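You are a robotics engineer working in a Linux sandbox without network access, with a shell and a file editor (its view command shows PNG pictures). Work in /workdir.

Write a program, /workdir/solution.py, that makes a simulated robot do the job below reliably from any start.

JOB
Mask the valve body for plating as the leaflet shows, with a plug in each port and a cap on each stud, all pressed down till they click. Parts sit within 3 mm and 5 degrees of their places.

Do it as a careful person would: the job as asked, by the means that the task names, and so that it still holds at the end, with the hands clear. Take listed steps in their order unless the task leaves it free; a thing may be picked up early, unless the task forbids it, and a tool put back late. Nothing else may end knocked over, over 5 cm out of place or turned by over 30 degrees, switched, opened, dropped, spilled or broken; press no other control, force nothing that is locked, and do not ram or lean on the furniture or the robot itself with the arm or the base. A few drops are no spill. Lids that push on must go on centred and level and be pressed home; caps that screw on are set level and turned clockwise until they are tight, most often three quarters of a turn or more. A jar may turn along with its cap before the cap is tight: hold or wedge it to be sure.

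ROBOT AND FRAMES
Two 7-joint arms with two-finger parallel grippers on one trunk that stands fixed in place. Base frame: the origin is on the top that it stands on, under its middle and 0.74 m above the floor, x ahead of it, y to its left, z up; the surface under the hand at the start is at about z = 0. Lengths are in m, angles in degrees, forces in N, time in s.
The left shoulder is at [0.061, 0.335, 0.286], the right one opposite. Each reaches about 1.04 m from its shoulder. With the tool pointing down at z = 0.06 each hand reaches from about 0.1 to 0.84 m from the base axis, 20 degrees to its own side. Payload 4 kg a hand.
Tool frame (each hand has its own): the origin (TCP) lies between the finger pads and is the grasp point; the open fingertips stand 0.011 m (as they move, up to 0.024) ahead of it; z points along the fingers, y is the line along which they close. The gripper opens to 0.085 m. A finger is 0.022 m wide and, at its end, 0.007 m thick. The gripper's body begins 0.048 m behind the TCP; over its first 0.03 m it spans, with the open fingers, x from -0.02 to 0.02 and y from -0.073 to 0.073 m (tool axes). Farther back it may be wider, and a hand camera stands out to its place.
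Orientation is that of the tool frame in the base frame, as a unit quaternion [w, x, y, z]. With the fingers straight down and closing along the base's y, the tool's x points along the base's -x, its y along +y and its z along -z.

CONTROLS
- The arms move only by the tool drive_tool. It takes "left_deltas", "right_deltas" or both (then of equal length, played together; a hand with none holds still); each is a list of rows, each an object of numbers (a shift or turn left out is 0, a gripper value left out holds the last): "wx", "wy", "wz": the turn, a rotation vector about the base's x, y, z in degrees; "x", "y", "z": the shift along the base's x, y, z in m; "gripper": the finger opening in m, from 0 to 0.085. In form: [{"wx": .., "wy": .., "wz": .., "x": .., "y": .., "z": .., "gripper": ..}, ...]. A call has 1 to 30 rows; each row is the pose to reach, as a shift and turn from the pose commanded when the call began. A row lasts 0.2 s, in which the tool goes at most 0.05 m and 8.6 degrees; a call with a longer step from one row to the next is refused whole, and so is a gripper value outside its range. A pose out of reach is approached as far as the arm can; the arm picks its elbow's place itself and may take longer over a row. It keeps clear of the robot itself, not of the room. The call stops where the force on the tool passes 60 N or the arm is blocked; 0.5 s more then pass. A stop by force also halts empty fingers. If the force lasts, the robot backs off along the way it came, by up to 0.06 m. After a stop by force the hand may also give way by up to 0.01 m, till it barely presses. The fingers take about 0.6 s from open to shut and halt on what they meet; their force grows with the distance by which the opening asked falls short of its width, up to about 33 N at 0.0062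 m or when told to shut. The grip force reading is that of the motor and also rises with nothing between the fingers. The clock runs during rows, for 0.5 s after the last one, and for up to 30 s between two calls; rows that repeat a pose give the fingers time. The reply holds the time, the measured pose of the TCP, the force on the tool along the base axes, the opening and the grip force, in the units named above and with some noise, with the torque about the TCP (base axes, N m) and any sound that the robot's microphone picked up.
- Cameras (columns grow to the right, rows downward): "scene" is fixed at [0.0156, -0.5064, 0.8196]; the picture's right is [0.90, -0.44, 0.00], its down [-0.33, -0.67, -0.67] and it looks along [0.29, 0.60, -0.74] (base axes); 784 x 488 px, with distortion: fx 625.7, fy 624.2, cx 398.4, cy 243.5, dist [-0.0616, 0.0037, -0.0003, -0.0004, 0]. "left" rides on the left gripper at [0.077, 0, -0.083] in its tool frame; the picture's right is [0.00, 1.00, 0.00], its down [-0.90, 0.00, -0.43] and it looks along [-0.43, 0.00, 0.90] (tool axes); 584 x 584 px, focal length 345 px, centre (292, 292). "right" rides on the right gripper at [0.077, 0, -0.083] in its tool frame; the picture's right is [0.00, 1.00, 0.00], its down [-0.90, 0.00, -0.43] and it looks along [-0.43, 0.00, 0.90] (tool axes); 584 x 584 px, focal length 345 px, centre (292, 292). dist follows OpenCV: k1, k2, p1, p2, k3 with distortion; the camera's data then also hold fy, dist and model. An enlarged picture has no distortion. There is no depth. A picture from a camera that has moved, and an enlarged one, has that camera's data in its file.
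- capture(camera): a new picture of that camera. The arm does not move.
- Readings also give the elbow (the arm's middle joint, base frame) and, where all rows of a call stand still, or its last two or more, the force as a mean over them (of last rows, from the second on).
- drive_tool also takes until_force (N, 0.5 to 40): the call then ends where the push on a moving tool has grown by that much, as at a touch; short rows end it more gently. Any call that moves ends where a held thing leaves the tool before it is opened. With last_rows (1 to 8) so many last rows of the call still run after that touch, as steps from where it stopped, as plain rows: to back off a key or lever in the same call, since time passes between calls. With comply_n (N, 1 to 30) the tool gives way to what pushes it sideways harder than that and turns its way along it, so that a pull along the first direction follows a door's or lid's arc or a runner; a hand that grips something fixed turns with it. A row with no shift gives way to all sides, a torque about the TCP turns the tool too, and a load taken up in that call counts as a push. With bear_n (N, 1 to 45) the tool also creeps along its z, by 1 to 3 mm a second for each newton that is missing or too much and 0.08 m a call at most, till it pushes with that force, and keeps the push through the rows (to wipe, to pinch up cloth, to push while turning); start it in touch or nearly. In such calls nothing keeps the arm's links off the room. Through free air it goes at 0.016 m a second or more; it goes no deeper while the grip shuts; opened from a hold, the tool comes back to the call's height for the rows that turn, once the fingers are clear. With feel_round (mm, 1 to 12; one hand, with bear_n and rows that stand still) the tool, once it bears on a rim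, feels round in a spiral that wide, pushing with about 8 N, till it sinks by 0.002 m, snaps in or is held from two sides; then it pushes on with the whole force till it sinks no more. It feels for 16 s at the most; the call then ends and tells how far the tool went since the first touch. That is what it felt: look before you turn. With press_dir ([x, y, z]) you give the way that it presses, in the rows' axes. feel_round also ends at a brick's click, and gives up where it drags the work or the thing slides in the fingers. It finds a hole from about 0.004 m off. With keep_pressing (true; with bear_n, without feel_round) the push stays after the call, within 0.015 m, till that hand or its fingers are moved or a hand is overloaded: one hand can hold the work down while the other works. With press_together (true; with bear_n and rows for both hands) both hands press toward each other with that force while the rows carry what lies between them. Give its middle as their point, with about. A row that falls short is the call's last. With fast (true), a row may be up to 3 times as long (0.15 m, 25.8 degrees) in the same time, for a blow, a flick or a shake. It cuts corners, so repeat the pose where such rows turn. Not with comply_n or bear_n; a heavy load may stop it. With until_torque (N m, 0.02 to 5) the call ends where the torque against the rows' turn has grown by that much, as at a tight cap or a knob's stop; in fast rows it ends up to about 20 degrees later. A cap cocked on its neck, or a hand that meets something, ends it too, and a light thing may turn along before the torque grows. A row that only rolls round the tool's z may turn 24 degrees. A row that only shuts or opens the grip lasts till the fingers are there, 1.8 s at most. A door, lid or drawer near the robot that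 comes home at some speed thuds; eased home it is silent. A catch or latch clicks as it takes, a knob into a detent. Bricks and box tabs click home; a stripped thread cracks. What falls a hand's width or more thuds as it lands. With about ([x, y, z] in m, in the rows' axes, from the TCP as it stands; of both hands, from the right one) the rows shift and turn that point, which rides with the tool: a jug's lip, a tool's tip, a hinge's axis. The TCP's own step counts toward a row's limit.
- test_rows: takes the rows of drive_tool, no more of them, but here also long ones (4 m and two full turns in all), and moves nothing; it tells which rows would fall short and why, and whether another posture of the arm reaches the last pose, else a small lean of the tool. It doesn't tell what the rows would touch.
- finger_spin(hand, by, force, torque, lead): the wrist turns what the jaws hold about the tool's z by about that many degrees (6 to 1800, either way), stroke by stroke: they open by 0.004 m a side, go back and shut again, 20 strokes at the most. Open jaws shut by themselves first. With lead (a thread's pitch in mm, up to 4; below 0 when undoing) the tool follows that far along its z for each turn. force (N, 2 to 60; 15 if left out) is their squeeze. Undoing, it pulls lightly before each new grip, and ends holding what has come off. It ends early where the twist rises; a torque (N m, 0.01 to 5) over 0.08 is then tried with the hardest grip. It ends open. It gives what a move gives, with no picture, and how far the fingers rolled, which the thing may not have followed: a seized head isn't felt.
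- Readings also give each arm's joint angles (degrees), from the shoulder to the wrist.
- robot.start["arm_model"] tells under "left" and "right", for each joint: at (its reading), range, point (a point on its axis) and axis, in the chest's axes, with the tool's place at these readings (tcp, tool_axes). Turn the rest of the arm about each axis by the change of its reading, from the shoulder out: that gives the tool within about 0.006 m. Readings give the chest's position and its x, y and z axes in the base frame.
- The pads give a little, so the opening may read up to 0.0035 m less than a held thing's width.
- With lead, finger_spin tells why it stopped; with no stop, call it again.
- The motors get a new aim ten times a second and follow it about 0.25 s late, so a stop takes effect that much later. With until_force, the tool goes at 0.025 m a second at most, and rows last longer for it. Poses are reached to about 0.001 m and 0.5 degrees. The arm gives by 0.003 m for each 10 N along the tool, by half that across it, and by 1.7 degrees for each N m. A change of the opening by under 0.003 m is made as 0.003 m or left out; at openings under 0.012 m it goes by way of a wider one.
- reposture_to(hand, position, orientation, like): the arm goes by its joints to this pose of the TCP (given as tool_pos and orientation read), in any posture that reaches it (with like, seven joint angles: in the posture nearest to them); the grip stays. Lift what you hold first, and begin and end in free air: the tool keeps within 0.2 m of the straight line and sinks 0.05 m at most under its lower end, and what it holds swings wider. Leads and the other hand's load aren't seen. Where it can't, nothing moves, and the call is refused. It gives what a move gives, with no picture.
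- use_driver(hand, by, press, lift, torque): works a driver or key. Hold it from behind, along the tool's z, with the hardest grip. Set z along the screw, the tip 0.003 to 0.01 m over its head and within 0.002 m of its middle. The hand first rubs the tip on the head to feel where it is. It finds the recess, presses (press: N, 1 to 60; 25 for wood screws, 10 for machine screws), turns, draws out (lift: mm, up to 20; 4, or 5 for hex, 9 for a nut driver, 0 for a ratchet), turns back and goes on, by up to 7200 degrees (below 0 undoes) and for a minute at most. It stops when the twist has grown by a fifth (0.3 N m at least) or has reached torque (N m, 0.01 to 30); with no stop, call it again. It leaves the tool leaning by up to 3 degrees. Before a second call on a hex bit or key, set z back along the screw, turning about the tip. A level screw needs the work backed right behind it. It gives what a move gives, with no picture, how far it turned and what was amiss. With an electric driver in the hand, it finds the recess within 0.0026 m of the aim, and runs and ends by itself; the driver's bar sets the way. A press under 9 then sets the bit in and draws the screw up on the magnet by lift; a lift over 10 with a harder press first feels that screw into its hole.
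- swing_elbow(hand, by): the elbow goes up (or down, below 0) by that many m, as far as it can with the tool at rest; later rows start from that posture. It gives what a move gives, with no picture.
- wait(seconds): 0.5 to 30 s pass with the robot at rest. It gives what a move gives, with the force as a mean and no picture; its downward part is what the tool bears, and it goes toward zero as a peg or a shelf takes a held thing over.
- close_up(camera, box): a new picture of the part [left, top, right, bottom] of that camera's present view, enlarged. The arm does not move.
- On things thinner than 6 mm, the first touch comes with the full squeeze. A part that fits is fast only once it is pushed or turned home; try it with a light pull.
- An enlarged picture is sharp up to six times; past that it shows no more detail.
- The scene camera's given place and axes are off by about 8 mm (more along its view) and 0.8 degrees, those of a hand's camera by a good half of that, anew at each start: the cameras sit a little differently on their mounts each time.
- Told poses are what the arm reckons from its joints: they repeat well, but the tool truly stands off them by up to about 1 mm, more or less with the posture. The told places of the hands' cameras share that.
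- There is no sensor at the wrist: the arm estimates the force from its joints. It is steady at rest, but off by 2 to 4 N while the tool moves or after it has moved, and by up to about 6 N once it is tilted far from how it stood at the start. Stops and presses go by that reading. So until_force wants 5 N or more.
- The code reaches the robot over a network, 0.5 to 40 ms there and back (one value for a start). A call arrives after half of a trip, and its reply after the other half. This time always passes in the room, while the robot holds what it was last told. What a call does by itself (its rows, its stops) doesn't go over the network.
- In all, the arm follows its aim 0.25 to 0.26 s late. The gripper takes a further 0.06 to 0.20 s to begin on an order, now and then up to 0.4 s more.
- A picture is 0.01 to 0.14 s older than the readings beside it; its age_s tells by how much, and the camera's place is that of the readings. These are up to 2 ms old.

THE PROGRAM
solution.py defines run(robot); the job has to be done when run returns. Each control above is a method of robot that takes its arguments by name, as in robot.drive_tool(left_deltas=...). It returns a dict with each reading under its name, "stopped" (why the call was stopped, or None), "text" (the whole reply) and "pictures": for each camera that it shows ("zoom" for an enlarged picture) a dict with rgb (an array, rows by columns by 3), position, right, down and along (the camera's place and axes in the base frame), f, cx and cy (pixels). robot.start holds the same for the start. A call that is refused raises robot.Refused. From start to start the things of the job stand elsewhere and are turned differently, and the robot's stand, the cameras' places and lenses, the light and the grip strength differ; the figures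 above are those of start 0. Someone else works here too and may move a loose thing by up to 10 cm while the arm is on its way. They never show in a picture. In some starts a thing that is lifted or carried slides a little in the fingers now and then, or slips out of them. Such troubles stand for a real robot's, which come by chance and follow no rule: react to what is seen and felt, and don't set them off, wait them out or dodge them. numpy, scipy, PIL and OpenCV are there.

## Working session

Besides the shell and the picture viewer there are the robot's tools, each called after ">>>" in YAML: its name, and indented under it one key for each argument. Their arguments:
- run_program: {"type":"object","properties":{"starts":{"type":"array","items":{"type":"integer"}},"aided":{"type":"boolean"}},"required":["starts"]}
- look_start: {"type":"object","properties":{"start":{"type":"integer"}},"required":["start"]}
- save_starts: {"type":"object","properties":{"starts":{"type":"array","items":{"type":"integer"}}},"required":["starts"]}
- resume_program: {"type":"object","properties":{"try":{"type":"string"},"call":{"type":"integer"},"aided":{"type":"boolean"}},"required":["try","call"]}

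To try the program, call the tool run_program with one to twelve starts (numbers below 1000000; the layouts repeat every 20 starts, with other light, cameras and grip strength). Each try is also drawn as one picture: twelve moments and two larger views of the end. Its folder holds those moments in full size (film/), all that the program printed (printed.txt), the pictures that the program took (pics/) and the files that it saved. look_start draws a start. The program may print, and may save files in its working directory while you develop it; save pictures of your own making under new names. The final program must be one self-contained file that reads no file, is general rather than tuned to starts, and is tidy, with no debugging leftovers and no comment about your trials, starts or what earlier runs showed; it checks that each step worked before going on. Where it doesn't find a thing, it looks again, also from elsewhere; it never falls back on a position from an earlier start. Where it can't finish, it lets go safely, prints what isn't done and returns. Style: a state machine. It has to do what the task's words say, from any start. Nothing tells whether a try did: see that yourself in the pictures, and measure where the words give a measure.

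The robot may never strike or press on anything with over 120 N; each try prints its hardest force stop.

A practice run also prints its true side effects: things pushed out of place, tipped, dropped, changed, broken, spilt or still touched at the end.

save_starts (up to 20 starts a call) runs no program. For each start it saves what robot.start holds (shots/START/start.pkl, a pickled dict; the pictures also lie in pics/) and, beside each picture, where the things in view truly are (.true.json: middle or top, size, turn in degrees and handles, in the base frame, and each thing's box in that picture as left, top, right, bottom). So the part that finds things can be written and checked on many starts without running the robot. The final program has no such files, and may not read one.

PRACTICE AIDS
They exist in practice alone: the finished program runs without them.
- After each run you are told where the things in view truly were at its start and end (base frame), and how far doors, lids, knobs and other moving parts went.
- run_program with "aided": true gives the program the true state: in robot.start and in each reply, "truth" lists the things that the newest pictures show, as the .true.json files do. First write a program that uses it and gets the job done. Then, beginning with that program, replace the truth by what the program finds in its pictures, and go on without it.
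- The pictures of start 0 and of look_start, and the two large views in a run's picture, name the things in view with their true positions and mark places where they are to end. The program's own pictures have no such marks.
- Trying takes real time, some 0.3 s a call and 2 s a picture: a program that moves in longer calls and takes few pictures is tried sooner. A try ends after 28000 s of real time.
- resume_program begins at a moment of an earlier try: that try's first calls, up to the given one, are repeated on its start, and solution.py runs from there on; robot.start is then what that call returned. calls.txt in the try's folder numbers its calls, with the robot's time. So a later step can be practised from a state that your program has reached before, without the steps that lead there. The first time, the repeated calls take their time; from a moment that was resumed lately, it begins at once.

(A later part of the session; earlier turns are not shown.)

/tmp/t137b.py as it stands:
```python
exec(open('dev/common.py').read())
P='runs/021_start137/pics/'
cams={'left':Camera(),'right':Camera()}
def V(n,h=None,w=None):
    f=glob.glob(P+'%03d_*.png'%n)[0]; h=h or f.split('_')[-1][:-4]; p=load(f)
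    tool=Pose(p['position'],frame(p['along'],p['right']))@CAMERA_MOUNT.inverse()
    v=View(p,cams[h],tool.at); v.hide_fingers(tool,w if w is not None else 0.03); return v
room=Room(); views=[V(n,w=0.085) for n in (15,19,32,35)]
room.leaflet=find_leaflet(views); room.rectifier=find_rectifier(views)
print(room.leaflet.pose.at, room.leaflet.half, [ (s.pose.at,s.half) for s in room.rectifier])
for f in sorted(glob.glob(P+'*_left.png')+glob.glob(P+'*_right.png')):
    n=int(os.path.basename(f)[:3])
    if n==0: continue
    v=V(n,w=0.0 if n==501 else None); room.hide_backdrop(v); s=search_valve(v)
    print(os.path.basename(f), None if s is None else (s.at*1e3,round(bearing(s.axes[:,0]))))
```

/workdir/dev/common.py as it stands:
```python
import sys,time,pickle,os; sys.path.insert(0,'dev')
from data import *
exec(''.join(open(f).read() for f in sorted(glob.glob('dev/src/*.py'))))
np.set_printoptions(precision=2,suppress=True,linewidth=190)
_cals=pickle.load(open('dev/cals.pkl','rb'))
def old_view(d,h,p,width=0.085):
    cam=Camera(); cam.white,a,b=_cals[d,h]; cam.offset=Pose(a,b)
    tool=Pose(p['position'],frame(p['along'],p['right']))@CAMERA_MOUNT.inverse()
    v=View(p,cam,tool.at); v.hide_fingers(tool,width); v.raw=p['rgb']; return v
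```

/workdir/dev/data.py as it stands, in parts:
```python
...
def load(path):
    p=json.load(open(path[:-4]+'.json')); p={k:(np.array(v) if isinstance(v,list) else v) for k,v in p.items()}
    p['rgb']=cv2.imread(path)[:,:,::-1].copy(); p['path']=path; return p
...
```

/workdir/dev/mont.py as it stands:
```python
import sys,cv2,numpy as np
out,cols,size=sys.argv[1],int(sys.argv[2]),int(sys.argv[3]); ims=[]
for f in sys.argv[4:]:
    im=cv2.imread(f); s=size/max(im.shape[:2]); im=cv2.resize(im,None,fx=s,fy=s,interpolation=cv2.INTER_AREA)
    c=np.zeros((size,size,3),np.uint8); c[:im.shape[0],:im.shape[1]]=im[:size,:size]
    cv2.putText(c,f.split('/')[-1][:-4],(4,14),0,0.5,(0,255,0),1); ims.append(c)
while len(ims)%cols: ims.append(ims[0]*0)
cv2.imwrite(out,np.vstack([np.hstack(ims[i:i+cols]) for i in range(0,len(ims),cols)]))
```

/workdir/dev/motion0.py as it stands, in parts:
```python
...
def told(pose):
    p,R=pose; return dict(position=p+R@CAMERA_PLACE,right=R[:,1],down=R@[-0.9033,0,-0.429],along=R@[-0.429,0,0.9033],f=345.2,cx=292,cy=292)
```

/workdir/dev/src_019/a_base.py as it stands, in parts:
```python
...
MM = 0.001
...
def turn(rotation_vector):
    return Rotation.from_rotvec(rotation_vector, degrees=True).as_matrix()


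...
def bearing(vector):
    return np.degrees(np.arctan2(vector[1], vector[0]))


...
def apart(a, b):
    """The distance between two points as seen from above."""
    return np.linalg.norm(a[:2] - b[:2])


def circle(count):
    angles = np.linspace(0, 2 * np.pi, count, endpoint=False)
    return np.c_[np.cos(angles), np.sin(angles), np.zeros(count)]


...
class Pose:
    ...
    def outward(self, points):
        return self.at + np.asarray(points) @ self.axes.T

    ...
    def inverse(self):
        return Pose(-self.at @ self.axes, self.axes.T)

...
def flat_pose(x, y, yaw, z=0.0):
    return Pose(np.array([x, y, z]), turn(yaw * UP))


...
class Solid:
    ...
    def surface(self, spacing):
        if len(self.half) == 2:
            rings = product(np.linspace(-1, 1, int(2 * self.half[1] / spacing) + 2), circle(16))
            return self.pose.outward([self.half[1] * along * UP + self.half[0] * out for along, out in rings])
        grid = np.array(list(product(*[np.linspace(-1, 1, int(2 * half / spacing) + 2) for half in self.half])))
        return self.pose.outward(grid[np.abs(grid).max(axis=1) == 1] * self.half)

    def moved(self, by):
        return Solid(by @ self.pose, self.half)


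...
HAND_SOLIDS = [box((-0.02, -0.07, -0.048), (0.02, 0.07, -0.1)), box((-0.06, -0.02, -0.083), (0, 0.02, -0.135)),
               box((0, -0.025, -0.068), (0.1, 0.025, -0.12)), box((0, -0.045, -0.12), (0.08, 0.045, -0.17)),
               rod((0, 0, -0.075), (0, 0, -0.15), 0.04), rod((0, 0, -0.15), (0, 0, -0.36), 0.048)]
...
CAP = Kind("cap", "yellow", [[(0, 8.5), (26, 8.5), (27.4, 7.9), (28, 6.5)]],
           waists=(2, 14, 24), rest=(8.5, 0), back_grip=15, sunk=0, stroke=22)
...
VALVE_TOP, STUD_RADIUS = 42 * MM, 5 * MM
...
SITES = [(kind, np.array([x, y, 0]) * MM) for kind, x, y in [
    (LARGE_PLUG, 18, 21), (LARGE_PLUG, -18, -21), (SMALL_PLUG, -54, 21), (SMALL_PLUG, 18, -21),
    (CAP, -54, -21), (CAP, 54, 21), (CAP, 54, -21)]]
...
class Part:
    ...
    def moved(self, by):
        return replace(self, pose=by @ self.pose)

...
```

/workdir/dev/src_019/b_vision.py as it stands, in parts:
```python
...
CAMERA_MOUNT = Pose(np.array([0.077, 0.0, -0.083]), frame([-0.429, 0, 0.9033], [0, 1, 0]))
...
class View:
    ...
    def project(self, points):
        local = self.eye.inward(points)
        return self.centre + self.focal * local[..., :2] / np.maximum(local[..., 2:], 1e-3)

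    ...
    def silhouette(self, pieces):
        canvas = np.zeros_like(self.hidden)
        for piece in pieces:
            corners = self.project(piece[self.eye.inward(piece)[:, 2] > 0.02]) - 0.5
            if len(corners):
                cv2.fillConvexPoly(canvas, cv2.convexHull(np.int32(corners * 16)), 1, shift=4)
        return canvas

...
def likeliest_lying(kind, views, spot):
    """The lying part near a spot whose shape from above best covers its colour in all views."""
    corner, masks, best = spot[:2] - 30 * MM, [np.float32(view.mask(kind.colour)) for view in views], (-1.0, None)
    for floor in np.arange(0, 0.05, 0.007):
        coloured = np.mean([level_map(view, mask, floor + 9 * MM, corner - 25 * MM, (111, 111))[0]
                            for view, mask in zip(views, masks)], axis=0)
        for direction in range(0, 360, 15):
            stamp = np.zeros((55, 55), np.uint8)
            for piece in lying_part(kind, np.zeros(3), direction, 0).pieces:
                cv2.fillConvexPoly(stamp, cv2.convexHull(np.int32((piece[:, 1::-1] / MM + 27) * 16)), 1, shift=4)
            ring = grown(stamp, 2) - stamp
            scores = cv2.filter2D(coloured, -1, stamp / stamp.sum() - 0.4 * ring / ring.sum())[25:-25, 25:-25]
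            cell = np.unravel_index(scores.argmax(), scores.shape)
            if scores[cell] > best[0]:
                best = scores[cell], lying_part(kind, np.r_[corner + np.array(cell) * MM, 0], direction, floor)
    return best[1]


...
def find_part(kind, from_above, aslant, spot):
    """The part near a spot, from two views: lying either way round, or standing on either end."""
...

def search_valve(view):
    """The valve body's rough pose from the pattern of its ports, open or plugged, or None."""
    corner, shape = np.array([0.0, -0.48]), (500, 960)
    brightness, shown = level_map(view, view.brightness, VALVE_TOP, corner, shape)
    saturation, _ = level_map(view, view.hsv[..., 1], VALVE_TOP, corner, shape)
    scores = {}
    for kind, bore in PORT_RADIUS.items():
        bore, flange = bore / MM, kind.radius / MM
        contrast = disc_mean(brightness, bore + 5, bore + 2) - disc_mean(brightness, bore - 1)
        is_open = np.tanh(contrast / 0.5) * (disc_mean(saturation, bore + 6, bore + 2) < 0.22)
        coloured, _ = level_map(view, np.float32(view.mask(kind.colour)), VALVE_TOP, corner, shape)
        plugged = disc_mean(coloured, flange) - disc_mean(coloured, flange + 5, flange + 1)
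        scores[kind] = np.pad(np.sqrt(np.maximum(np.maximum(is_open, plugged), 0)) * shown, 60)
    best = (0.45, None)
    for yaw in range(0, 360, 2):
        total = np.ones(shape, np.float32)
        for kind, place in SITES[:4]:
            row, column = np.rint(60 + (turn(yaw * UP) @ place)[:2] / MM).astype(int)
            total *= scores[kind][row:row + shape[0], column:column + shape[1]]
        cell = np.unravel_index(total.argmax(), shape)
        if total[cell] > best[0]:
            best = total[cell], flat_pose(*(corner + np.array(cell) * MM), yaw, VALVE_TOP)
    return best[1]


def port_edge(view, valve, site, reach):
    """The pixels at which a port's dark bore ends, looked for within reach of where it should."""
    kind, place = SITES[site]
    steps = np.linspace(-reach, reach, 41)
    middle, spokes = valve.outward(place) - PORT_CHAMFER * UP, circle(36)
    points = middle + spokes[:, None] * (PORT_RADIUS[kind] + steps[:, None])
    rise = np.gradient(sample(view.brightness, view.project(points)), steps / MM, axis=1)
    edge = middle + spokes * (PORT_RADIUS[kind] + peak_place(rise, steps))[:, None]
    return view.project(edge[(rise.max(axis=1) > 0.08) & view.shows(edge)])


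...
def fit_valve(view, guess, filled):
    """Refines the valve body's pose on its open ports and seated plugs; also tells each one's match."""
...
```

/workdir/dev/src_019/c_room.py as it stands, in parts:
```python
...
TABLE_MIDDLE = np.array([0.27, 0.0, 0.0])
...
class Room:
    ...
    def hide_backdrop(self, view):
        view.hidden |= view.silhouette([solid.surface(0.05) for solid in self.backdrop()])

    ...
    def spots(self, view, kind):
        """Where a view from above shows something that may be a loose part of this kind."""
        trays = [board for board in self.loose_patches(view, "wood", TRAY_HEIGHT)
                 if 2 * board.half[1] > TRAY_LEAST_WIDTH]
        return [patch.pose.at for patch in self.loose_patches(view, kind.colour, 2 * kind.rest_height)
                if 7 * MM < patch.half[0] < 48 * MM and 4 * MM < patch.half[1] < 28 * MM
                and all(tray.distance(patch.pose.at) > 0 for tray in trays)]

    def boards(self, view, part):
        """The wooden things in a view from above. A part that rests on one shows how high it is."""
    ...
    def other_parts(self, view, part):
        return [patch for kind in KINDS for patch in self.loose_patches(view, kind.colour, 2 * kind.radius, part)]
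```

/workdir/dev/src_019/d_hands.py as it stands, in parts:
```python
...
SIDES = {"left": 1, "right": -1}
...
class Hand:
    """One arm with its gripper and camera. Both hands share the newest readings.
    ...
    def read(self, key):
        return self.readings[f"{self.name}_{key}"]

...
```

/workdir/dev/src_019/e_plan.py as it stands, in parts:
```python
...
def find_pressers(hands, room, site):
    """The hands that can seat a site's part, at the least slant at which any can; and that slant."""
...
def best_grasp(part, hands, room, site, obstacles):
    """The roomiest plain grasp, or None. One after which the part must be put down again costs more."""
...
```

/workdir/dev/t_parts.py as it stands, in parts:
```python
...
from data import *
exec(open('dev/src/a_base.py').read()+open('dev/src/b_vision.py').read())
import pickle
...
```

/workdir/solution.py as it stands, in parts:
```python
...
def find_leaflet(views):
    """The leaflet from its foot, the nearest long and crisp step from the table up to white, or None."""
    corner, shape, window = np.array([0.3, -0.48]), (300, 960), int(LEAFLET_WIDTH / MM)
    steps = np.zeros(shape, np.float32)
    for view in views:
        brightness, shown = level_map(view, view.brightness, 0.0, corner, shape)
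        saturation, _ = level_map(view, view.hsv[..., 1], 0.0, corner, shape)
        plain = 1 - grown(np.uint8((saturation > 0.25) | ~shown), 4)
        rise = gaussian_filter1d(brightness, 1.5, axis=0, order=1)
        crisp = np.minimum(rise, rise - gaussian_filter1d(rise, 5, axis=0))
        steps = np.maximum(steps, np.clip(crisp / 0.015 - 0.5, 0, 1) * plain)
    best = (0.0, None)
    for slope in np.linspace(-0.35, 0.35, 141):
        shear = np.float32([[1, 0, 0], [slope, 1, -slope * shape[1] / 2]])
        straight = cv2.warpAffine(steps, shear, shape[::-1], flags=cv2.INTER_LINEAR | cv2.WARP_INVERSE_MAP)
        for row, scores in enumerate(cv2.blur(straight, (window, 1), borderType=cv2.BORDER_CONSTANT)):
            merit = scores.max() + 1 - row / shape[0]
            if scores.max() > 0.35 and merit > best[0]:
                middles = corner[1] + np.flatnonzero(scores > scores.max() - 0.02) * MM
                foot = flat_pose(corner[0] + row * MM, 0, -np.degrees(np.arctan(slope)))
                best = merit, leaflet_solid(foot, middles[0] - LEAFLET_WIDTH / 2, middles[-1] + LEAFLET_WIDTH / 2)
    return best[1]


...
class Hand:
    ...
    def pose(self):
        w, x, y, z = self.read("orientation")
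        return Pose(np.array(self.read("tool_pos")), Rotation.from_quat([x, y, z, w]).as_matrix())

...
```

```bash
cd /workdir; for s in 137 157 177 197; do echo "--- $s"; grep -E "find_pressers|best_grasp|^!!|REFUSED|== PUT_DOWN|seat " runs/022_start$s/log.txt | cut -c1-260 | tail -32; done; diff <(awk '{print $4}' runs/021_start137/calls.txt) <(awk '{print $4}' runs/022_start137/calls.txt) | head -20
```

```text
--- 137
   find_pressers ['left'] slant 0 valve [ 228.42 -294.9    41.94] yaw -180.0 filled set() barred {'right': [], 'left': []} (0.0s)
   best_grasp right cost 1.8 w23 open35 lean 12 mid [-8.86  0.25 21.46] axis [-0.97  0.05  0.23] (0.7s)
   find_pressers ['left'] slant 0 valve [ 228.42 -294.9    41.94] yaw -180.0 filled set() barred {'left': [], 'right': []} (0.0s)
   seat [ 210.58 -315.69   75.98] yaw 37.9
   find_pressers ['left'] slant 0 valve [ 228.24 -294.77   41.94] yaw -179.9 filled {0} barred {'left': [], 'right': []} (0.0s)
   best_grasp right cost 2.3 w23 open35 lean 12 mid [-8.87  0.24 21.41] axis [-0.97  0.05  0.23] (1.5s)
   find_pressers ['left'] slant 0 valve [ 228.24 -294.77   41.94] yaw -179.9 filled {0} barred {'left': [], 'right': []} (0.0s)
   seat [ 246.63 -273.67   75.2 ] yaw -113.1
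   find_pressers ['left'] slant 0 valve [ 228.7  -294.76   41.94] yaw 179.9 filled {0, 1} barred {'left': [], 'right': []} (0.0s)
   best_grasp left cost 8.6 w18 open30 lean 0 mid [-0.95 -0.   18.46] axis [-0.99 -0.    0.13] (2.2s)
   find_pressers ['left'] slant 0 valve [ 228.7  -294.76   41.94] yaw 179.9 filled {0, 1} barred {'left': [], 'right': []} (0.0s)
== PUT_DOWN site 2 left call 209 real 442
   find_pressers ['left'] slant 0 valve [ 228.7  -294.76   41.94] yaw 179.9 filled {0, 1} barred {'left': [], 'right': []} (0.0s)
   best_grasp right cost 1.1 w18 open30 lean 0 mid [-8.96  0.   18.43] axis [-0.99  0.    0.13] (0.4s)
   find_pressers ['left'] slant 0 valve [ 228.7  -294.76   41.94] yaw 179.9 filled {0, 1} barred {'left': [], 'right': []} (0.0s)
   seat [ 283.34 -316.32   76.99] yaw 154.9
   find_pressers ['left'] slant 0 valve [ 228.43 -294.85   41.94] yaw 180.0 filled {0, 1, 2} barred {'left': [], 'right': []} (0.0s)
   best_grasp right cost 2.3 w18 open30 lean 12 mid [-8.99 -0.   18.72] axis [-1.    0.   -0.07] (0.7s)
   find_pressers ['left'] slant 0 valve [ 228.43 -294.85   41.94] yaw 180.0 filled {0, 1, 2} barred {'left': [], 'right': []} (0.0s)
   seat [ 210.53 -273.42   76.96] yaw -37.9
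   find_pressers ['right', 'left'] slant 0 valve [ 228.23 -294.57   41.94] yaw 179.9 filled {0, 1, 2, 3} barred {'right': [], 'left': []} (0.0s)
   best_grasp right cost 0.0 w17 open29 lean 0 mid [-12.    0.   18.2] axis [-1.    0.   -0.02] (0.2s)
   find_pressers ['left', 'right'] slant 0 valve [ 228.23 -294.57   41.94] yaw 179.9 filled {0, 1, 2, 3} barred {'left': [], 'right': []} (0.0s)
   seat [ 281.81 -274.56   84.64] yaw -155.0
   find_pressers ['left'] slant 0 valve [ 228.56 -294.34   41.94] yaw 179.9 filled {0, 1, 2, 3, 4} barred {'left': [], 'right': []} (0.2s)
   best_grasp right cost 0.5 w17 open29 lean 0 mid [-12.    -0.    18.36] axis [-1.   -0.    0.01] (0.4s)
   find_pressers ['left'] slant 0 valve [ 228.56 -294.34   41.94] yaw 179.9 filled {0, 1, 2, 3, 4} barred {'left': [], 'right': []} (0.2s)
   seat [ 174.95 -315.91   82.08] yaw 46.3
   find_pressers ['left'] slant 0 valve [ 228.53 -295.01   41.94] yaw -180.0 filled {0, 1, 2, 3, 4, 5} barred {'left': [], 'right': []} (0.0s)
   best_grasp right cost 0.5 w17 open29 lean 0 mid [-12.    -0.    18.23] axis [-1.   -0.   -0.01] (0.2s)
   find_pressers ['left'] slant 0 valve [ 228.53 -295.01   41.94] yaw -180.0 filled {0, 1, 2, 3, 4, 5} barred {'left': [], 'right': []} (0.0s)
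   seat [ 174.58 -273.5    83.71] yaw -18.4
--- 157
   find_pressers ['left'] slant 0 valve [ 228.75 -294.82   42.  ] yaw 179.6 filled {0, 1} barred {'left': [], 'right': []} (0.0s)
   best_grasp right cost 1.1 w18 open30 lean 0 mid [-9.    0.   17.89] axis [-1.    0.   -0.01] (0.4s)
   find_pressers ['left'] slant 0 valve [ 228.75 -294.82   42.  ] yaw 179.6 filled {0, 1} barred {'left': [], 'right': []} (0.0s)
   seat [ 284.19 -315.69   79.57] yaw 154.6
   find_pressers ['left'] slant 0 valve [ 229.29 -294.75   42.  ] yaw 179.5 filled {0, 1, 2} barred {'left': [], 'right': []} (0.0s)
   best_grasp right cost 2.3 w18 open30 lean 12 mid [-8.99  0.   18.65] axis [-1.    0.   -0.07] (0.7s)
   find_pressers ['left'] slant 0 valve [ 229.29 -294.75   42.  ] yaw 179.5 filled {0, 1, 2} barred {'left': [], 'right': []} (0.0s)
   seat [ 209.81 -273.28   78.79] yaw -38.3
   find_pressers ['right', 'left'] slant 0 valve [ 228.62 -295.26   42.  ] yaw 179.5 filled {0, 1, 2, 3} barred {'right': [], 'left': []} (0.0s)
   best_grasp right cost 0.0 w17 open29 lean 0 mid [-11.99  -0.    17.96] axis [-1.    0.   -0.03] (0.2s)
!! SETBACK pick Setback the right hand didn't get hold of the cap
   find_pressers ['right', 'left'] slant 0 valve [ 228.62 -295.26   42.  ] yaw 179.5 filled {0, 1, 2, 3} barred {'right': ['[ 330.9 -208.7   26.8] yaw 166.6'], 'left': []} (0.0s)
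   best_grasp right cost 0.0 w17 open29 lean 0 mid [-11.99   0.    18.05] axis [-1.    0.    0.03] (0.2s)
   find_pressers ['left', 'right'] slant 0 valve [ 228.62 -295.26   42.  ] yaw 179.5 filled {0, 1, 2, 3} barred {'left': [], 'right': ['[ 330.9 -208.7   26.8] yaw 166.6']} (0.0s)
!! SETBACK hand_over Setback the cap sits too badly in the fingers to be handed over
== PUT_DOWN site 4 right call 401 real 804
   find_pressers ['right', 'left'] slant 0 valve [ 228.62 -295.26   42.  ] yaw 179.5 filled {0, 1, 2, 3} barred {'right': ['[ 330.9 -208.7   26.8] yaw 166.6'], 'left': []} (0.0s)
   best_grasp right cost 0.0 w17 open29 lean 0 mid [-12.    -0.    18.04] axis [-1.   -0.   -0.03] (0.2s)
   find_pressers ['left', 'right'] slant 0 valve [ 228.62 -295.26   42.  ] yaw 179.5 filled {0, 1, 2, 3} barred {'left': [], 'right': ['[ 330.9 -208.7   26.8] yaw 166.6']} (0.0s)
   seat [ 283.93 -273.45   81.85] yaw -155.5
   find_pressers ['left'] slant 0 valve [ 228.9  -294.42   42.  ] yaw 179.5 filled {0, 1, 2, 3, 4} barred {'left': [], 'right': []} (0.2s)
   best_grasp right cost 0.5 w17 open29 lean 0 mid [-11.99  -0.    17.92] axis [-1.   -0.    0.04] (0.4s)
   find_pressers ['left'] slant 0 valve [ 228.9  -294.42   42.  ] yaw 179.5 filled {0, 1, 2, 3, 4} barred {'left': [], 'right': []} (0.2s)
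   seat [ 174.92 -317.14   81.51] yaw 49.9
   find_pressers ['left'] slant 0 valve [ 229.04 -295.83   42.  ] yaw 179.5 filled {0, 1, 2, 3, 4, 5} barred {'right': [], 'left': []} (0.0s)
   best_grasp right cost 0.0 w17 open29 lean 0 mid [-11.99   0.    17.9 ] axis [-1.    0.   -0.04] (0.2s)
   find_pressers ['left'] slant 0 valve [ 229.04 -295.83   42.  ] yaw 179.5 filled {0, 1, 2, 3, 4, 5} barred {'left': [], 'right': []} (0.0s)
!! SETBACK hand_over Setback the right hand was stopped: stopped (right hand): the held thing left the tool; the commanded pose is now the measured one
   find_pressers ['left'] slant 0 valve [ 229.04 -295.83   42.  ] yaw 179.5 filled {0, 1, 2, 3, 4, 5} barred {'left': [], 'right': []} (0.0s)
   best_grasp right cost 0.5 w17 open29 lean 0 mid [-11.99  -0.    18.05] axis [-1.   -0.    0.03] (0.2s)
   find_pressers ['left'] slant 0 valve [ 229.04 -295.83   42.  ] yaw 179.5 filled {0, 1, 2, 3, 4, 5} barred {'left': [], 'right': []} (0.0s)
   seat [ 174.54 -274.22   84.58] yaw -18.9
--- 177
   find_pressers ['left'] slant 0 valve [ 228.84 -294.69   41.52] yaw -179.9 filled set() barred {'right': [], 'left': []} (0.0s)
   best_grasp right cost 1.8 w23 open35 lean 12 mid [-8.6  -0.   20.09] axis [-0.92  0.    0.39] (0.3s)
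   find_pressers ['left'] slant 0 valve [ 228.84 -294.69   41.52] yaw -179.9 filled set() barred {'left': [], 'right': []} (0.0s)
   seat [ 213.04 -316.26   76.25] yaw 38.0
   find_pressers ['left'] slant 0 valve [ 228.86 -294.64   41.52] yaw -179.8 filled {0} barred {'left': [], 'right': []} (0.0s)
   best_grasp right cost 2.3 w23 open35 lean 12 mid [-8.86  0.25 21.44] axis [-0.97  0.05  0.23] (1.4s)
   find_pressers ['left'] slant 0 valve [ 228.86 -294.64   41.52] yaw -179.8 filled {0} barred {'left': [], 'right': []} (0.0s)
   seat [ 244.62 -274.21   76.74] yaw -113.0
   find_pressers ['left'] slant 0 valve [ 228.85 -294.34   41.52] yaw -179.9 filled {0, 1} barred {'left': [], 'right': []} (0.0s)
   best_grasp left cost 8.6 w18 open30 lean 0 mid [-0.95 -0.   18.45] axis [-0.99 -0.    0.14] (2.4s)
   find_pressers ['left'] slant 0 valve [ 228.85 -294.34   41.52] yaw -179.9 filled {0, 1} barred {'left': [], 'right': []} (0.0s)
== PUT_DOWN site 2 left call 166 real 356
   find_pressers ['left'] slant 0 valve [ 228.85 -294.34   41.52] yaw -179.9 filled {0, 1} barred {'left': [], 'right': []} (0.0s)
   best_grasp right cost 1.1 w18 open30 lean 0 mid [-8.97 -0.   18.38] axis [-0.99 -0.    0.12] (0.4s)
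   find_pressers ['left'] slant 0 valve [ 228.85 -294.34   41.52] yaw -179.9 filled {0, 1} barred {'left': [], 'right': []} (0.0s)
   seat [ 283.21 -313.87   77.26] yaw 155.1
   find_pressers ['left'] slant 0 valve [ 229.07 -294.67   41.52] yaw -179.8 filled {0, 1, 2} barred {'left': [], 'right': []} (0.0s)
   best_grasp right cost 2.3 w18 open30 lean 12 mid [-8.99 -0.   18.71] axis [-1.    0.   -0.07] (0.7s)
   find_pressers ['left'] slant 0 valve [ 229.07 -294.67   41.52] yaw -179.8 filled {0, 1, 2} barred {'left': [], 'right': []} (0.0s)
   seat [ 210.08 -275.22   78.13] yaw -37.7
   find_pressers ['right', 'left'] slant 0 valve [ 228.65 -294.59   41.52] yaw -179.9 filled {0, 1, 2, 3} barred {'right': [], 'left': []} (0.0s)
   best_grasp right cost 1.0 w17 open29 lean 0 mid [-11.98  -0.    17.84] axis [-1.   -0.    0.05] (0.3s)
   find_pressers ['left', 'right'] slant 0 valve [ 228.65 -294.59   41.52] yaw -179.9 filled {0, 1, 2, 3} barred {'left': [], 'right': []} (0.0s)
   seat [ 283.1  -273.37   80.34] yaw -154.9
   find_pressers ['left'] slant 0 valve [ 228.9  -294.54   41.52] yaw -179.9 filled {0, 1, 2, 3, 4} barred {'left': [], 'right': []} (0.2s)
   best_grasp right cost 0.5 w17 open29 lean 0 mid [-11.99   0.    17.82] axis [-1.    0.   -0.04] (0.4s)
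   find_pressers ['left'] slant 0 valve [ 228.9  -294.54   41.52] yaw -179.9 filled {0, 1, 2, 3, 4} barred {'left': [], 'right': []} (0.2s)
   seat [ 176.13 -317.21   81.7 ] yaw 46.5
   find_pressers ['left'] slant 0 valve [ 229.07 -294.76   41.52] yaw -179.8 filled {0, 1, 2, 3, 4, 5} barred {'left': [], 'right': []} (0.0s)
   best_grasp right cost 0.5 w17 open29 lean 0 mid [-12.   -0.   18.3] axis [-1.   -0.   -0.01] (0.2s)
   find_pressers ['left'] slant 0 valve [ 229.07 -294.76   41.52] yaw -179.8 filled {0, 1, 2, 3, 4, 5} barred {'left': [], 'right': []} (0.0s)
   seat [ 175.65 -274.92   82.92] yaw -18.2
--- 197
   find_pressers ['left'] slant 0 valve [ 228.5  -294.82   40.9 ] yaw -179.6 filled {0} barred {'left': [], 'right': []} (0.0s)
   seat [ 246.97 -273.07   76.12] yaw -112.8
   find_pressers ['left'] slant 0 valve [ 229.13 -294.56   40.9 ] yaw -179.6 filled {0, 1} barred {'left': [], 'right': []} (0.0s)
   best_grasp left cost 8.6 w18 open30 lean 0 mid [-0.96 -0.   18.45] axis [-0.99 -0.    0.13] (2.4s)
   find_pressers ['left'] slant 0 valve [ 229.13 -294.56   40.9 ] yaw -179.6 filled {0, 1} barred {'left': [], 'right': []} (0.0s)
== PUT_DOWN site 2 left call 171 real 362
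!! SETBACK put_down Setback the left hand was stopped: stopped (left hand): the held thing left the tool; the commanded pose is now the measured one
   find_pressers ['left'] slant 0 valve [ 229.13 -294.56   40.9 ] yaw -179.6 filled {0, 1} barred {'left': [], 'right': []} (0.0s)
   best_grasp right cost 2.3 w18 open30 lean 12 mid [-8.98 -0.   18.69] axis [-1.    0.   -0.09] (0.7s)
   find_pressers ['left'] slant 0 valve [ 229.13 -294.56   40.9 ] yaw -179.6 filled {0, 1} barred {'left': [], 'right': []} (0.0s)
   seat [ 283.35 -315.64   77.7 ] yaw 155.3
   find_pressers ['left'] slant 0 valve [ 229.13 -294.76   40.9 ] yaw -179.6 filled {0, 1, 2} barred {'left': [], 'right': []} (0.0s)
   best_grasp right cost 1.1 w18 open30 lean 0 mid [-8.96 -0.   18.44] axis [-0.99 -0.    0.13] (0.4s)
   find_pressers ['left'] slant 0 valve [ 229.13 -294.76   40.9 ] yaw -179.6 filled {0, 1, 2} barred {'left': [], 'right': []} (0.0s)
   seat [ 210.62 -273.83   77.96] yaw -37.5
   find_pressers ['right', 'left'] slant 0 valve [ 228.94 -294.48   40.9 ] yaw -179.7 filled {0, 1, 2, 3} barred {'right': [], 'left': []} (0.0s)
   best_grasp right cost 0.0 w17 open29 lean 0 mid [-12.     0.    18.16] axis [-1.    0.   -0.02] (0.2s)
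   find_pressers ['left', 'right'] slant 0 valve [ 228.94 -294.48   40.9 ] yaw -179.7 filled {0, 1, 2, 3} barred {'left': [], 'right': []} (0.0s)
   seat [ 283.08 -273.3    80.91] yaw -154.7
   find_pressers ['left'] slant 0 valve [ 229.33 -294.65   40.9 ] yaw -179.7 filled {0, 1, 2, 3, 4} barred {'left': [], 'right': []} (0.2s)
   best_grasp right cost 0.5 w17 open29 lean 0 mid [-11.98  -0.    17.57] axis [-1.   -0.   -0.06] (0.4s)
   find_pressers ['left'] slant 0 valve [ 229.33 -294.65   40.9 ] yaw -179.7 filled {0, 1, 2, 3, 4} barred {'left': [], 'right': []} (0.2s)
!! SETBACK hand_over Setback the cap can't be made out in the fingers
== PUT_DOWN site 5 right call 389 real 790
   find_pressers ['left'] slant 0 valve [ 229.33 -294.65   40.9 ] yaw -179.7 filled {0, 1, 2, 3, 4} barred {'right': [], 'left': []} (0.2s)
   best_grasp right cost 0.0 w17 open29 lean 0 mid [-11.99   0.    17.97] axis [-1.    0.   -0.03] (0.3s)
   find_pressers ['left'] slant 0 valve [ 229.33 -294.65   40.9 ] yaw -179.7 filled {0, 1, 2, 3, 4} barred {'left': [], 'right': []} (0.2s)
   seat [ 175.26 -316.43   80.42] yaw 46.8
   find_pressers ['left'] slant 0 valve [ 228.97 -294.54   40.9 ] yaw -179.6 filled {0, 1, 2, 3, 4, 5} barred {'left': [], 'right': []} (0.0s)
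   best_grasp right cost 0.5 w17 open29 lean 0 mid [-11.99   0.    17.94] axis [-1.   -0.   -0.04] (0.2s)
   find_pressers ['left'] slant 0 valve [ 228.97 -294.54   40.9 ] yaw -179.6 filled {0, 1, 2, 3, 4, 5} barred {'left': [], 'right': []} (0.0s)
   seat [ 176.5  -274.37   79.64] yaw -18.0
70a71
> drive_tool
110d110
< drive_tool
124d123
< drive_tool
162a162
> drive_tool
237d236
< drive_tool
242d240
< reposture_to
250a249
> drive_tool
287a287,288
> drive_tool
> drive_tool
395,396d395
< reposture_to
< reposture_to
```

```bash
cd /workdir; cat > /tmp/t137e.py <<'E'
exec(open('/tmp/t137b.py').read().split('for f in sorted')[0])
for n,(w,a,b) in pickle.load(open('runs/022_start137/cams.pkl','rb')).items(): cams[n].offset=Pose(a,b); print(n,w,cams[n].white)
L,R=[Hand(None,x,{}) for x in SIDES]; L.other,R.other=R,L
room.valve=flat_pose(0.2285,-0.295,180,VALVE_TOP); room.filled=set(range(6))
v=V(475,'left',0.026); print('check', fit_valve(v,room.valve,room.filled))
for n,a,b in [(479,0,0),(481,482,484),(501,0,0),(509,510,512),(522,523,525),(546,547,549),(571,572,574),(594,595,597)]:
    wide=V(n,w=0 if n==501 else 0.028); room.hide_backdrop(wide); print(n,search_valve(wide))
    spot=room.spots(wide,CAP); print(spot)
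    if not a: continue
    part=find_part(CAP,V(a,'left'),V(b,'left'),min(spot,key=lambda s:apart(s,TABLE_MIDDLE))); print(part.middle,part.axis,part.match)
    ob=room.boards(wide,part)+room.other_parts(wide,part)
    g=best_grasp(part,[L,R],room,6,ob); print(g and (g.hand.name,g.cost,g.tool.at,bearing(g.tool.axes[:,0])))
E
python3 /tmp/t137e.py; P=runs/021_start137/pics; python3 dev/mont.py /tmp/m.png 3 500 $P/467_zoom.png $P/468_zoom.png $P/475_zoom.png $P/479_left.png $P/510_zoom.png $P/512_zoom.png
```

```text
[0.58 0.05 0.09] [0.1  0.22 0.15] [(array([ 0.59, -0.78,  0.08]), array([0.21, 0.42, 0.08])), (array([ 0.58, -0.78,  0.01]), array([0.22, 0.42, 0.01]))]
left [107. 105.  97.] [107. 105.  97.]
right [104. 102.  95.] [101. 100.  93.]
check (Pose(at=array([ 0.23, -0.3 ,  0.04]), axes=array([[-1.,  0.,  0.],
       [-0., -1.,  0.],
       [ 0.,  0.,  1.]])), array([1.  , 1.  , 0.72, 1.  ]))
479 None
[array([0.28, 0.04, 0.01])]
481 None
[array([0.28, 0.04, 0.01])]
[0.28 0.04 0.01] [-0.85  0.52 -0.  ] 0.9681372549019608
('right', np.float64(0.5), array([0.29, 0.03, 0.03]), np.float64(-31.477061601398944))
501 None
[array([0.24, 0.1 , 0.01])]
509 None
[array([0.24, 0.1 , 0.01])]
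[0.24 0.1  0.01] [-0.59  0.8   0.01] 0.9873853211009174
('right', np.float64(0.5), array([0.25, 0.09, 0.03]), np.float64(-53.48743664466264))
522 None
[array([0.24, 0.1 , 0.01])]
[0.24 0.1  0.01] [-0.6   0.8   0.01] 0.9942528735632183
('right', np.float64(0.5), array([0.25, 0.09, 0.03]), np.float64(-53.48168528065878))
546 None
[array([ 0.27, -0.  ,  0.01])]
[ 0.27 -0.    0.01] [-0.98  0.22  0.  ] 0.9660766961651918
('right', np.float64(0.5), array([ 0.28, -0.  ,  0.03]), np.float64(-12.598939014325072))
571 None
[array([ 0.27, -0.  ,  0.01])]
[ 0.27 -0.    0.01] [-0.98  0.21 -0.  ] 0.969208211143695
('right', np.float64(0.5), array([ 0.28, -0.  ,  0.03]), np.float64(-12.402987448980335))
594 None
[array([0.27, 0.  , 0.01])]
[0.27 0.   0.01] [-0.98  0.22 -0.03] 0.9634502923976609
('right', np.float64(0.5), array([ 0.28, -0.  ,  0.03]), np.float64(-12.519207202364907))
```

View /tmp/m.png

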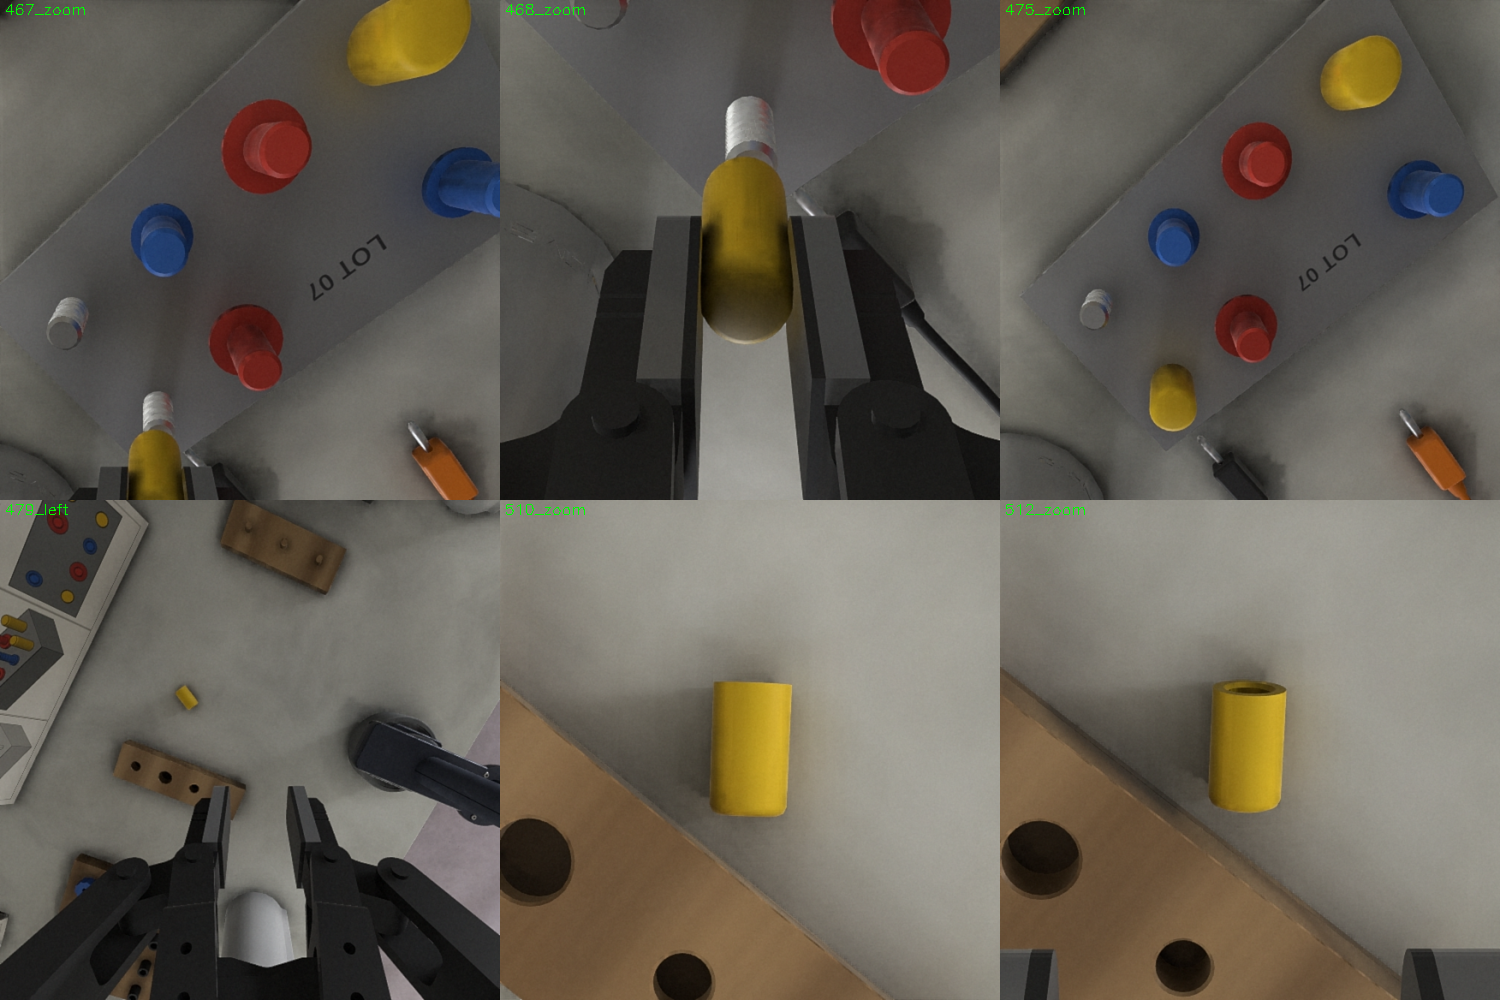

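```bash
cd /workdir; cat > /tmp/t137f.py <<'E'
exec(open('/tmp/t137b.py').read().split('for f in sorted')[0])
for n,(w,a,b) in pickle.load(open('runs/022_start137/cams.pkl','rb')).items(): cams[n].offset=Pose(a,b)
src=open('dev/src/b_vision.py').read(); s=src[src.index('def search_valve'):src.index('def port_edge')].replace('best = (0.45, None)','best = (0.0, None)').replace('return best[1]','return best').replace('search_valve','sv2'); exec(s)
np.set_printoptions(precision=4)
print(room.leaflet.pose.at,room.leaflet.half,bearing(room.leaflet.pose.axes[:,1]))
for n in (479,481,501,509,520,522,538):
  for hide in (0,1):
    v=V(n,w=0.0 if n==501 else 0.026)
    if hide: room.hide_backdrop(v)
    sc,s=sv2(v)
    print(n,hide,sc,None if s is None else (s.at*1e3,round(bearing(s.axes[:,0]))))
E
python3 /tmp/t137f.py; grep -E "find_leaflet|find_rect" runs/022_start1*/log.txt; sed -n '432,436p;459,463p;472,476p;495,499p;519,523p' runs/021_start137/calls.txt; diff runs/021_start137/solution.py dev/final_020.py && echo same
```

```text
[0.58 0.05 0.09] [0.1  0.22 0.15] [(array([ 0.59, -0.78,  0.08]), array([0.21, 0.42, 0.08])), (array([ 0.58, -0.78,  0.01]), array([0.22, 0.42, 0.01]))]
[0.5829 0.0481 0.0899] [0.1   0.219 0.155] 80.07375449334829
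479 0 0.31100357 (array([444., -69.,  42.]), -102)
479 1 0.11589089 (array([23., 12., 42.]), 94)
481 0 0.25398698 (array([460.,  40.,  42.]), 14)
481 1 0.16093054 (array([ 50., 419.,  42.]), 64)
501 0 0.42055005 (array([ 217., -417.,   42.]), -168)
501 1 0.42055005 (array([ 217., -417.,   42.]), -168)
509 0 0.2423538 (array([42., 12., 42.]), 104)
509 1 0.2423538 (array([42., 12., 42.]), 104)
520 0 0.2667382 (array([460.,  40.,  42.]), 14)
520 1 0.14391305 (array([ 52., 420.,  42.]), 64)
522 0 0.23554622 (array([42., 12., 42.]), 104)
522 1 0.23554622 (array([42., 12., 42.]), 104)
538 0 0.30573484 (array([457.,  38.,  42.]), -68)
538 1 0.19808 (array([44., -4., 42.]), 62)
runs/022_start137/log.txt:   find_leaflet [0.42 0.07 0.  ] half [0.1  0.22 0.15] (0.6s)
runs/022_start137/log.txt:   find_rectifier [ 0.38 -0.37  0.16] (0.0s)
runs/022_start157/log.txt:   find_leaflet [0.42 0.07 0.  ] half [0.1  0.22 0.15] (0.7s)
runs/022_start157/log.txt:   find_rectifier [ 0.39 -0.36  0.16] (0.0s)
runs/022_start157/log.txt:   find_leaflet [0.42 0.07 0.  ] half [0.1  0.22 0.15] (0.6s)
runs/022_start157/log.txt:   find_rectifier [ 0.38 -0.36  0.16] (0.0s)
runs/022_start157/log.txt:   find_leaflet [0.42 0.07 0.  ] half [0.1  0.22 0.15] (0.8s)
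runs/022_start157/log.txt:   find_rectifier [ 0.38 -0.36  0.16] (0.0s)
runs/022_start177/log.txt:   find_leaflet [0.43 0.07 0.  ] half [0.1  0.22 0.15] (0.7s)
runs/022_start177/log.txt:   find_rectifier [ 0.38 -0.36  0.16] (0.0s)
runs/022_start197/log.txt:   find_leaflet [0.42 0.07 0.  ] half [0.1  0.22 0.15] (0.6s)
runs/022_start197/log.txt:   find_rectifier [ 0.38 -0.35  0.16] (0.0s)
runs/022_start197/log.txt:   find_leaflet [0.42 0.07 0.  ] half [0.1  0.22 0.15] (0.6s)
runs/022_start197/log.txt:   find_rectifier [ 0.38 -0.36  0.16] (0.0s)
432 775.6 s close_up
433 777.2 s reposture_to
434 777.2 s close_up
435 780.0 s reposture_to
436 784.0 s reposture_to
459 825.7 s close_up
460 827.1 s reposture_to
461 827.2 s close_up
462 833.7 s reposture_to
463 833.7 s test_rows
472 840.2 s close_up
473 841.8 s reposture_to
474 841.8 s close_up
475 848.2 s reposture_to
476 848.2 s test_rows
495 876.9 s close_up
496 878.3 s reposture_to
497 878.4 s close_up
498 894.7 s reposture_to
499 894.8 s test_rows
519 926.0 s close_up
520 927.5 s reposture_to
521 927.5 s close_up
522 943.2 s reposture_to
523 943.2 s test_rows
same
```

```bash
cd /workdir; nproc; cat > /tmp/t137g.py <<'E'
exec(open('/tmp/t137f.py').read().split('for n in (479')[0])
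L,R=[Hand(None,x,{}) for x in SIDES]; L.other,R.other=R,L
rng=np.random.default_rng(0); base=cams['right'].offset
for k in range(12):
    cams['right'].offset=base@Pose(rng.normal(size=3)*0.4*MM,turn(rng.normal(size=3)*0.08))
    v=V(501,w=0.0); room.hide_backdrop(v); t=time.time(); sc,s=sv2(v); print('%.2f'%sc,s.at*1e3,round(bearing(s.axes[:,0])),'%.1fs'%(time.time()-t))
cams['right'].offset=base; v=V(501,w=0.0); room.hide_backdrop(v); sc,s=sv2(v)
room.valve=s; room.filled=set(range(6)); print('pressers',find_pressers([L,R],room,6))
ims=[]
for n,w in ((501,0.0),(509,0.026),(15,0.085)):
    v=V(n,w=w); im=load(glob.glob(P+'%03d_*.png'%n)[0])['rgb'].copy(); im=np.clip(im*1.6,0,255).astype(np.uint8)
    tool=v.told@CAMERA_MOUNT.inverse()
    cv2.drawContours(im,cv2.findContours(v.hidden,cv2.RETR_LIST,cv2.CHAIN_APPROX_NONE)[0],-1,(255,0,255),1)
    k=v.silhouette([HAND_SOLIDS[0].moved(tool).surface(0.01)])
    cv2.drawContours(im,cv2.findContours(k,cv2.RETR_LIST,cv2.CHAIN_APPROX_NONE)[0],-1,(0,255,255),1)
    if n==501:
        for kk,pl in SITES[:4]: cv2.circle(im,tuple(int(a) for a in v.project(s.outward(pl))),6,(0,255,0),1)
    ims.append(im)
cv2.imwrite('/tmp/m.png',np.hstack(ims)[:,:,::-1])
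E
python3 /tmp/t137g.py
```

```text
2
[0.58 0.05 0.09] [0.1  0.22 0.15] [(array([ 0.59, -0.78,  0.08]), array([0.21, 0.42, 0.08])), (array([ 0.58, -0.78,  0.01]), array([0.22, 0.42, 0.01]))]
[0.5829 0.0481 0.0899] [0.1   0.219 0.155] 80.07375449334829
0.38 [ 216. -418.   42.] -168 0.5s
0.50 [ 215. -417.   42.] -168 0.5s
0.37 [ 238. -408.   42.] 158 0.5s
0.47 [ 216. -415.   42.] -168 0.5s
0.50 [ 215. -416.   42.] -168 0.5s
0.37 [ 239. -407.   42.] 158 0.5s
0.37 [ 238. -405.   42.] 158 0.5s
0.50 [ 215. -416.   42.] -168 0.5s
0.50 [ 215. -417.   42.] -168 0.5s
0.37 [ 238. -406.   42.] 158 0.5s
0.37 [ 239. -407.   42.] 158 0.5s
0.49 [ 215. -419.   42.] -168 0.5s
pressers ([<__main__.Hand object at 0x7fdeebe641a0>], 12)
```

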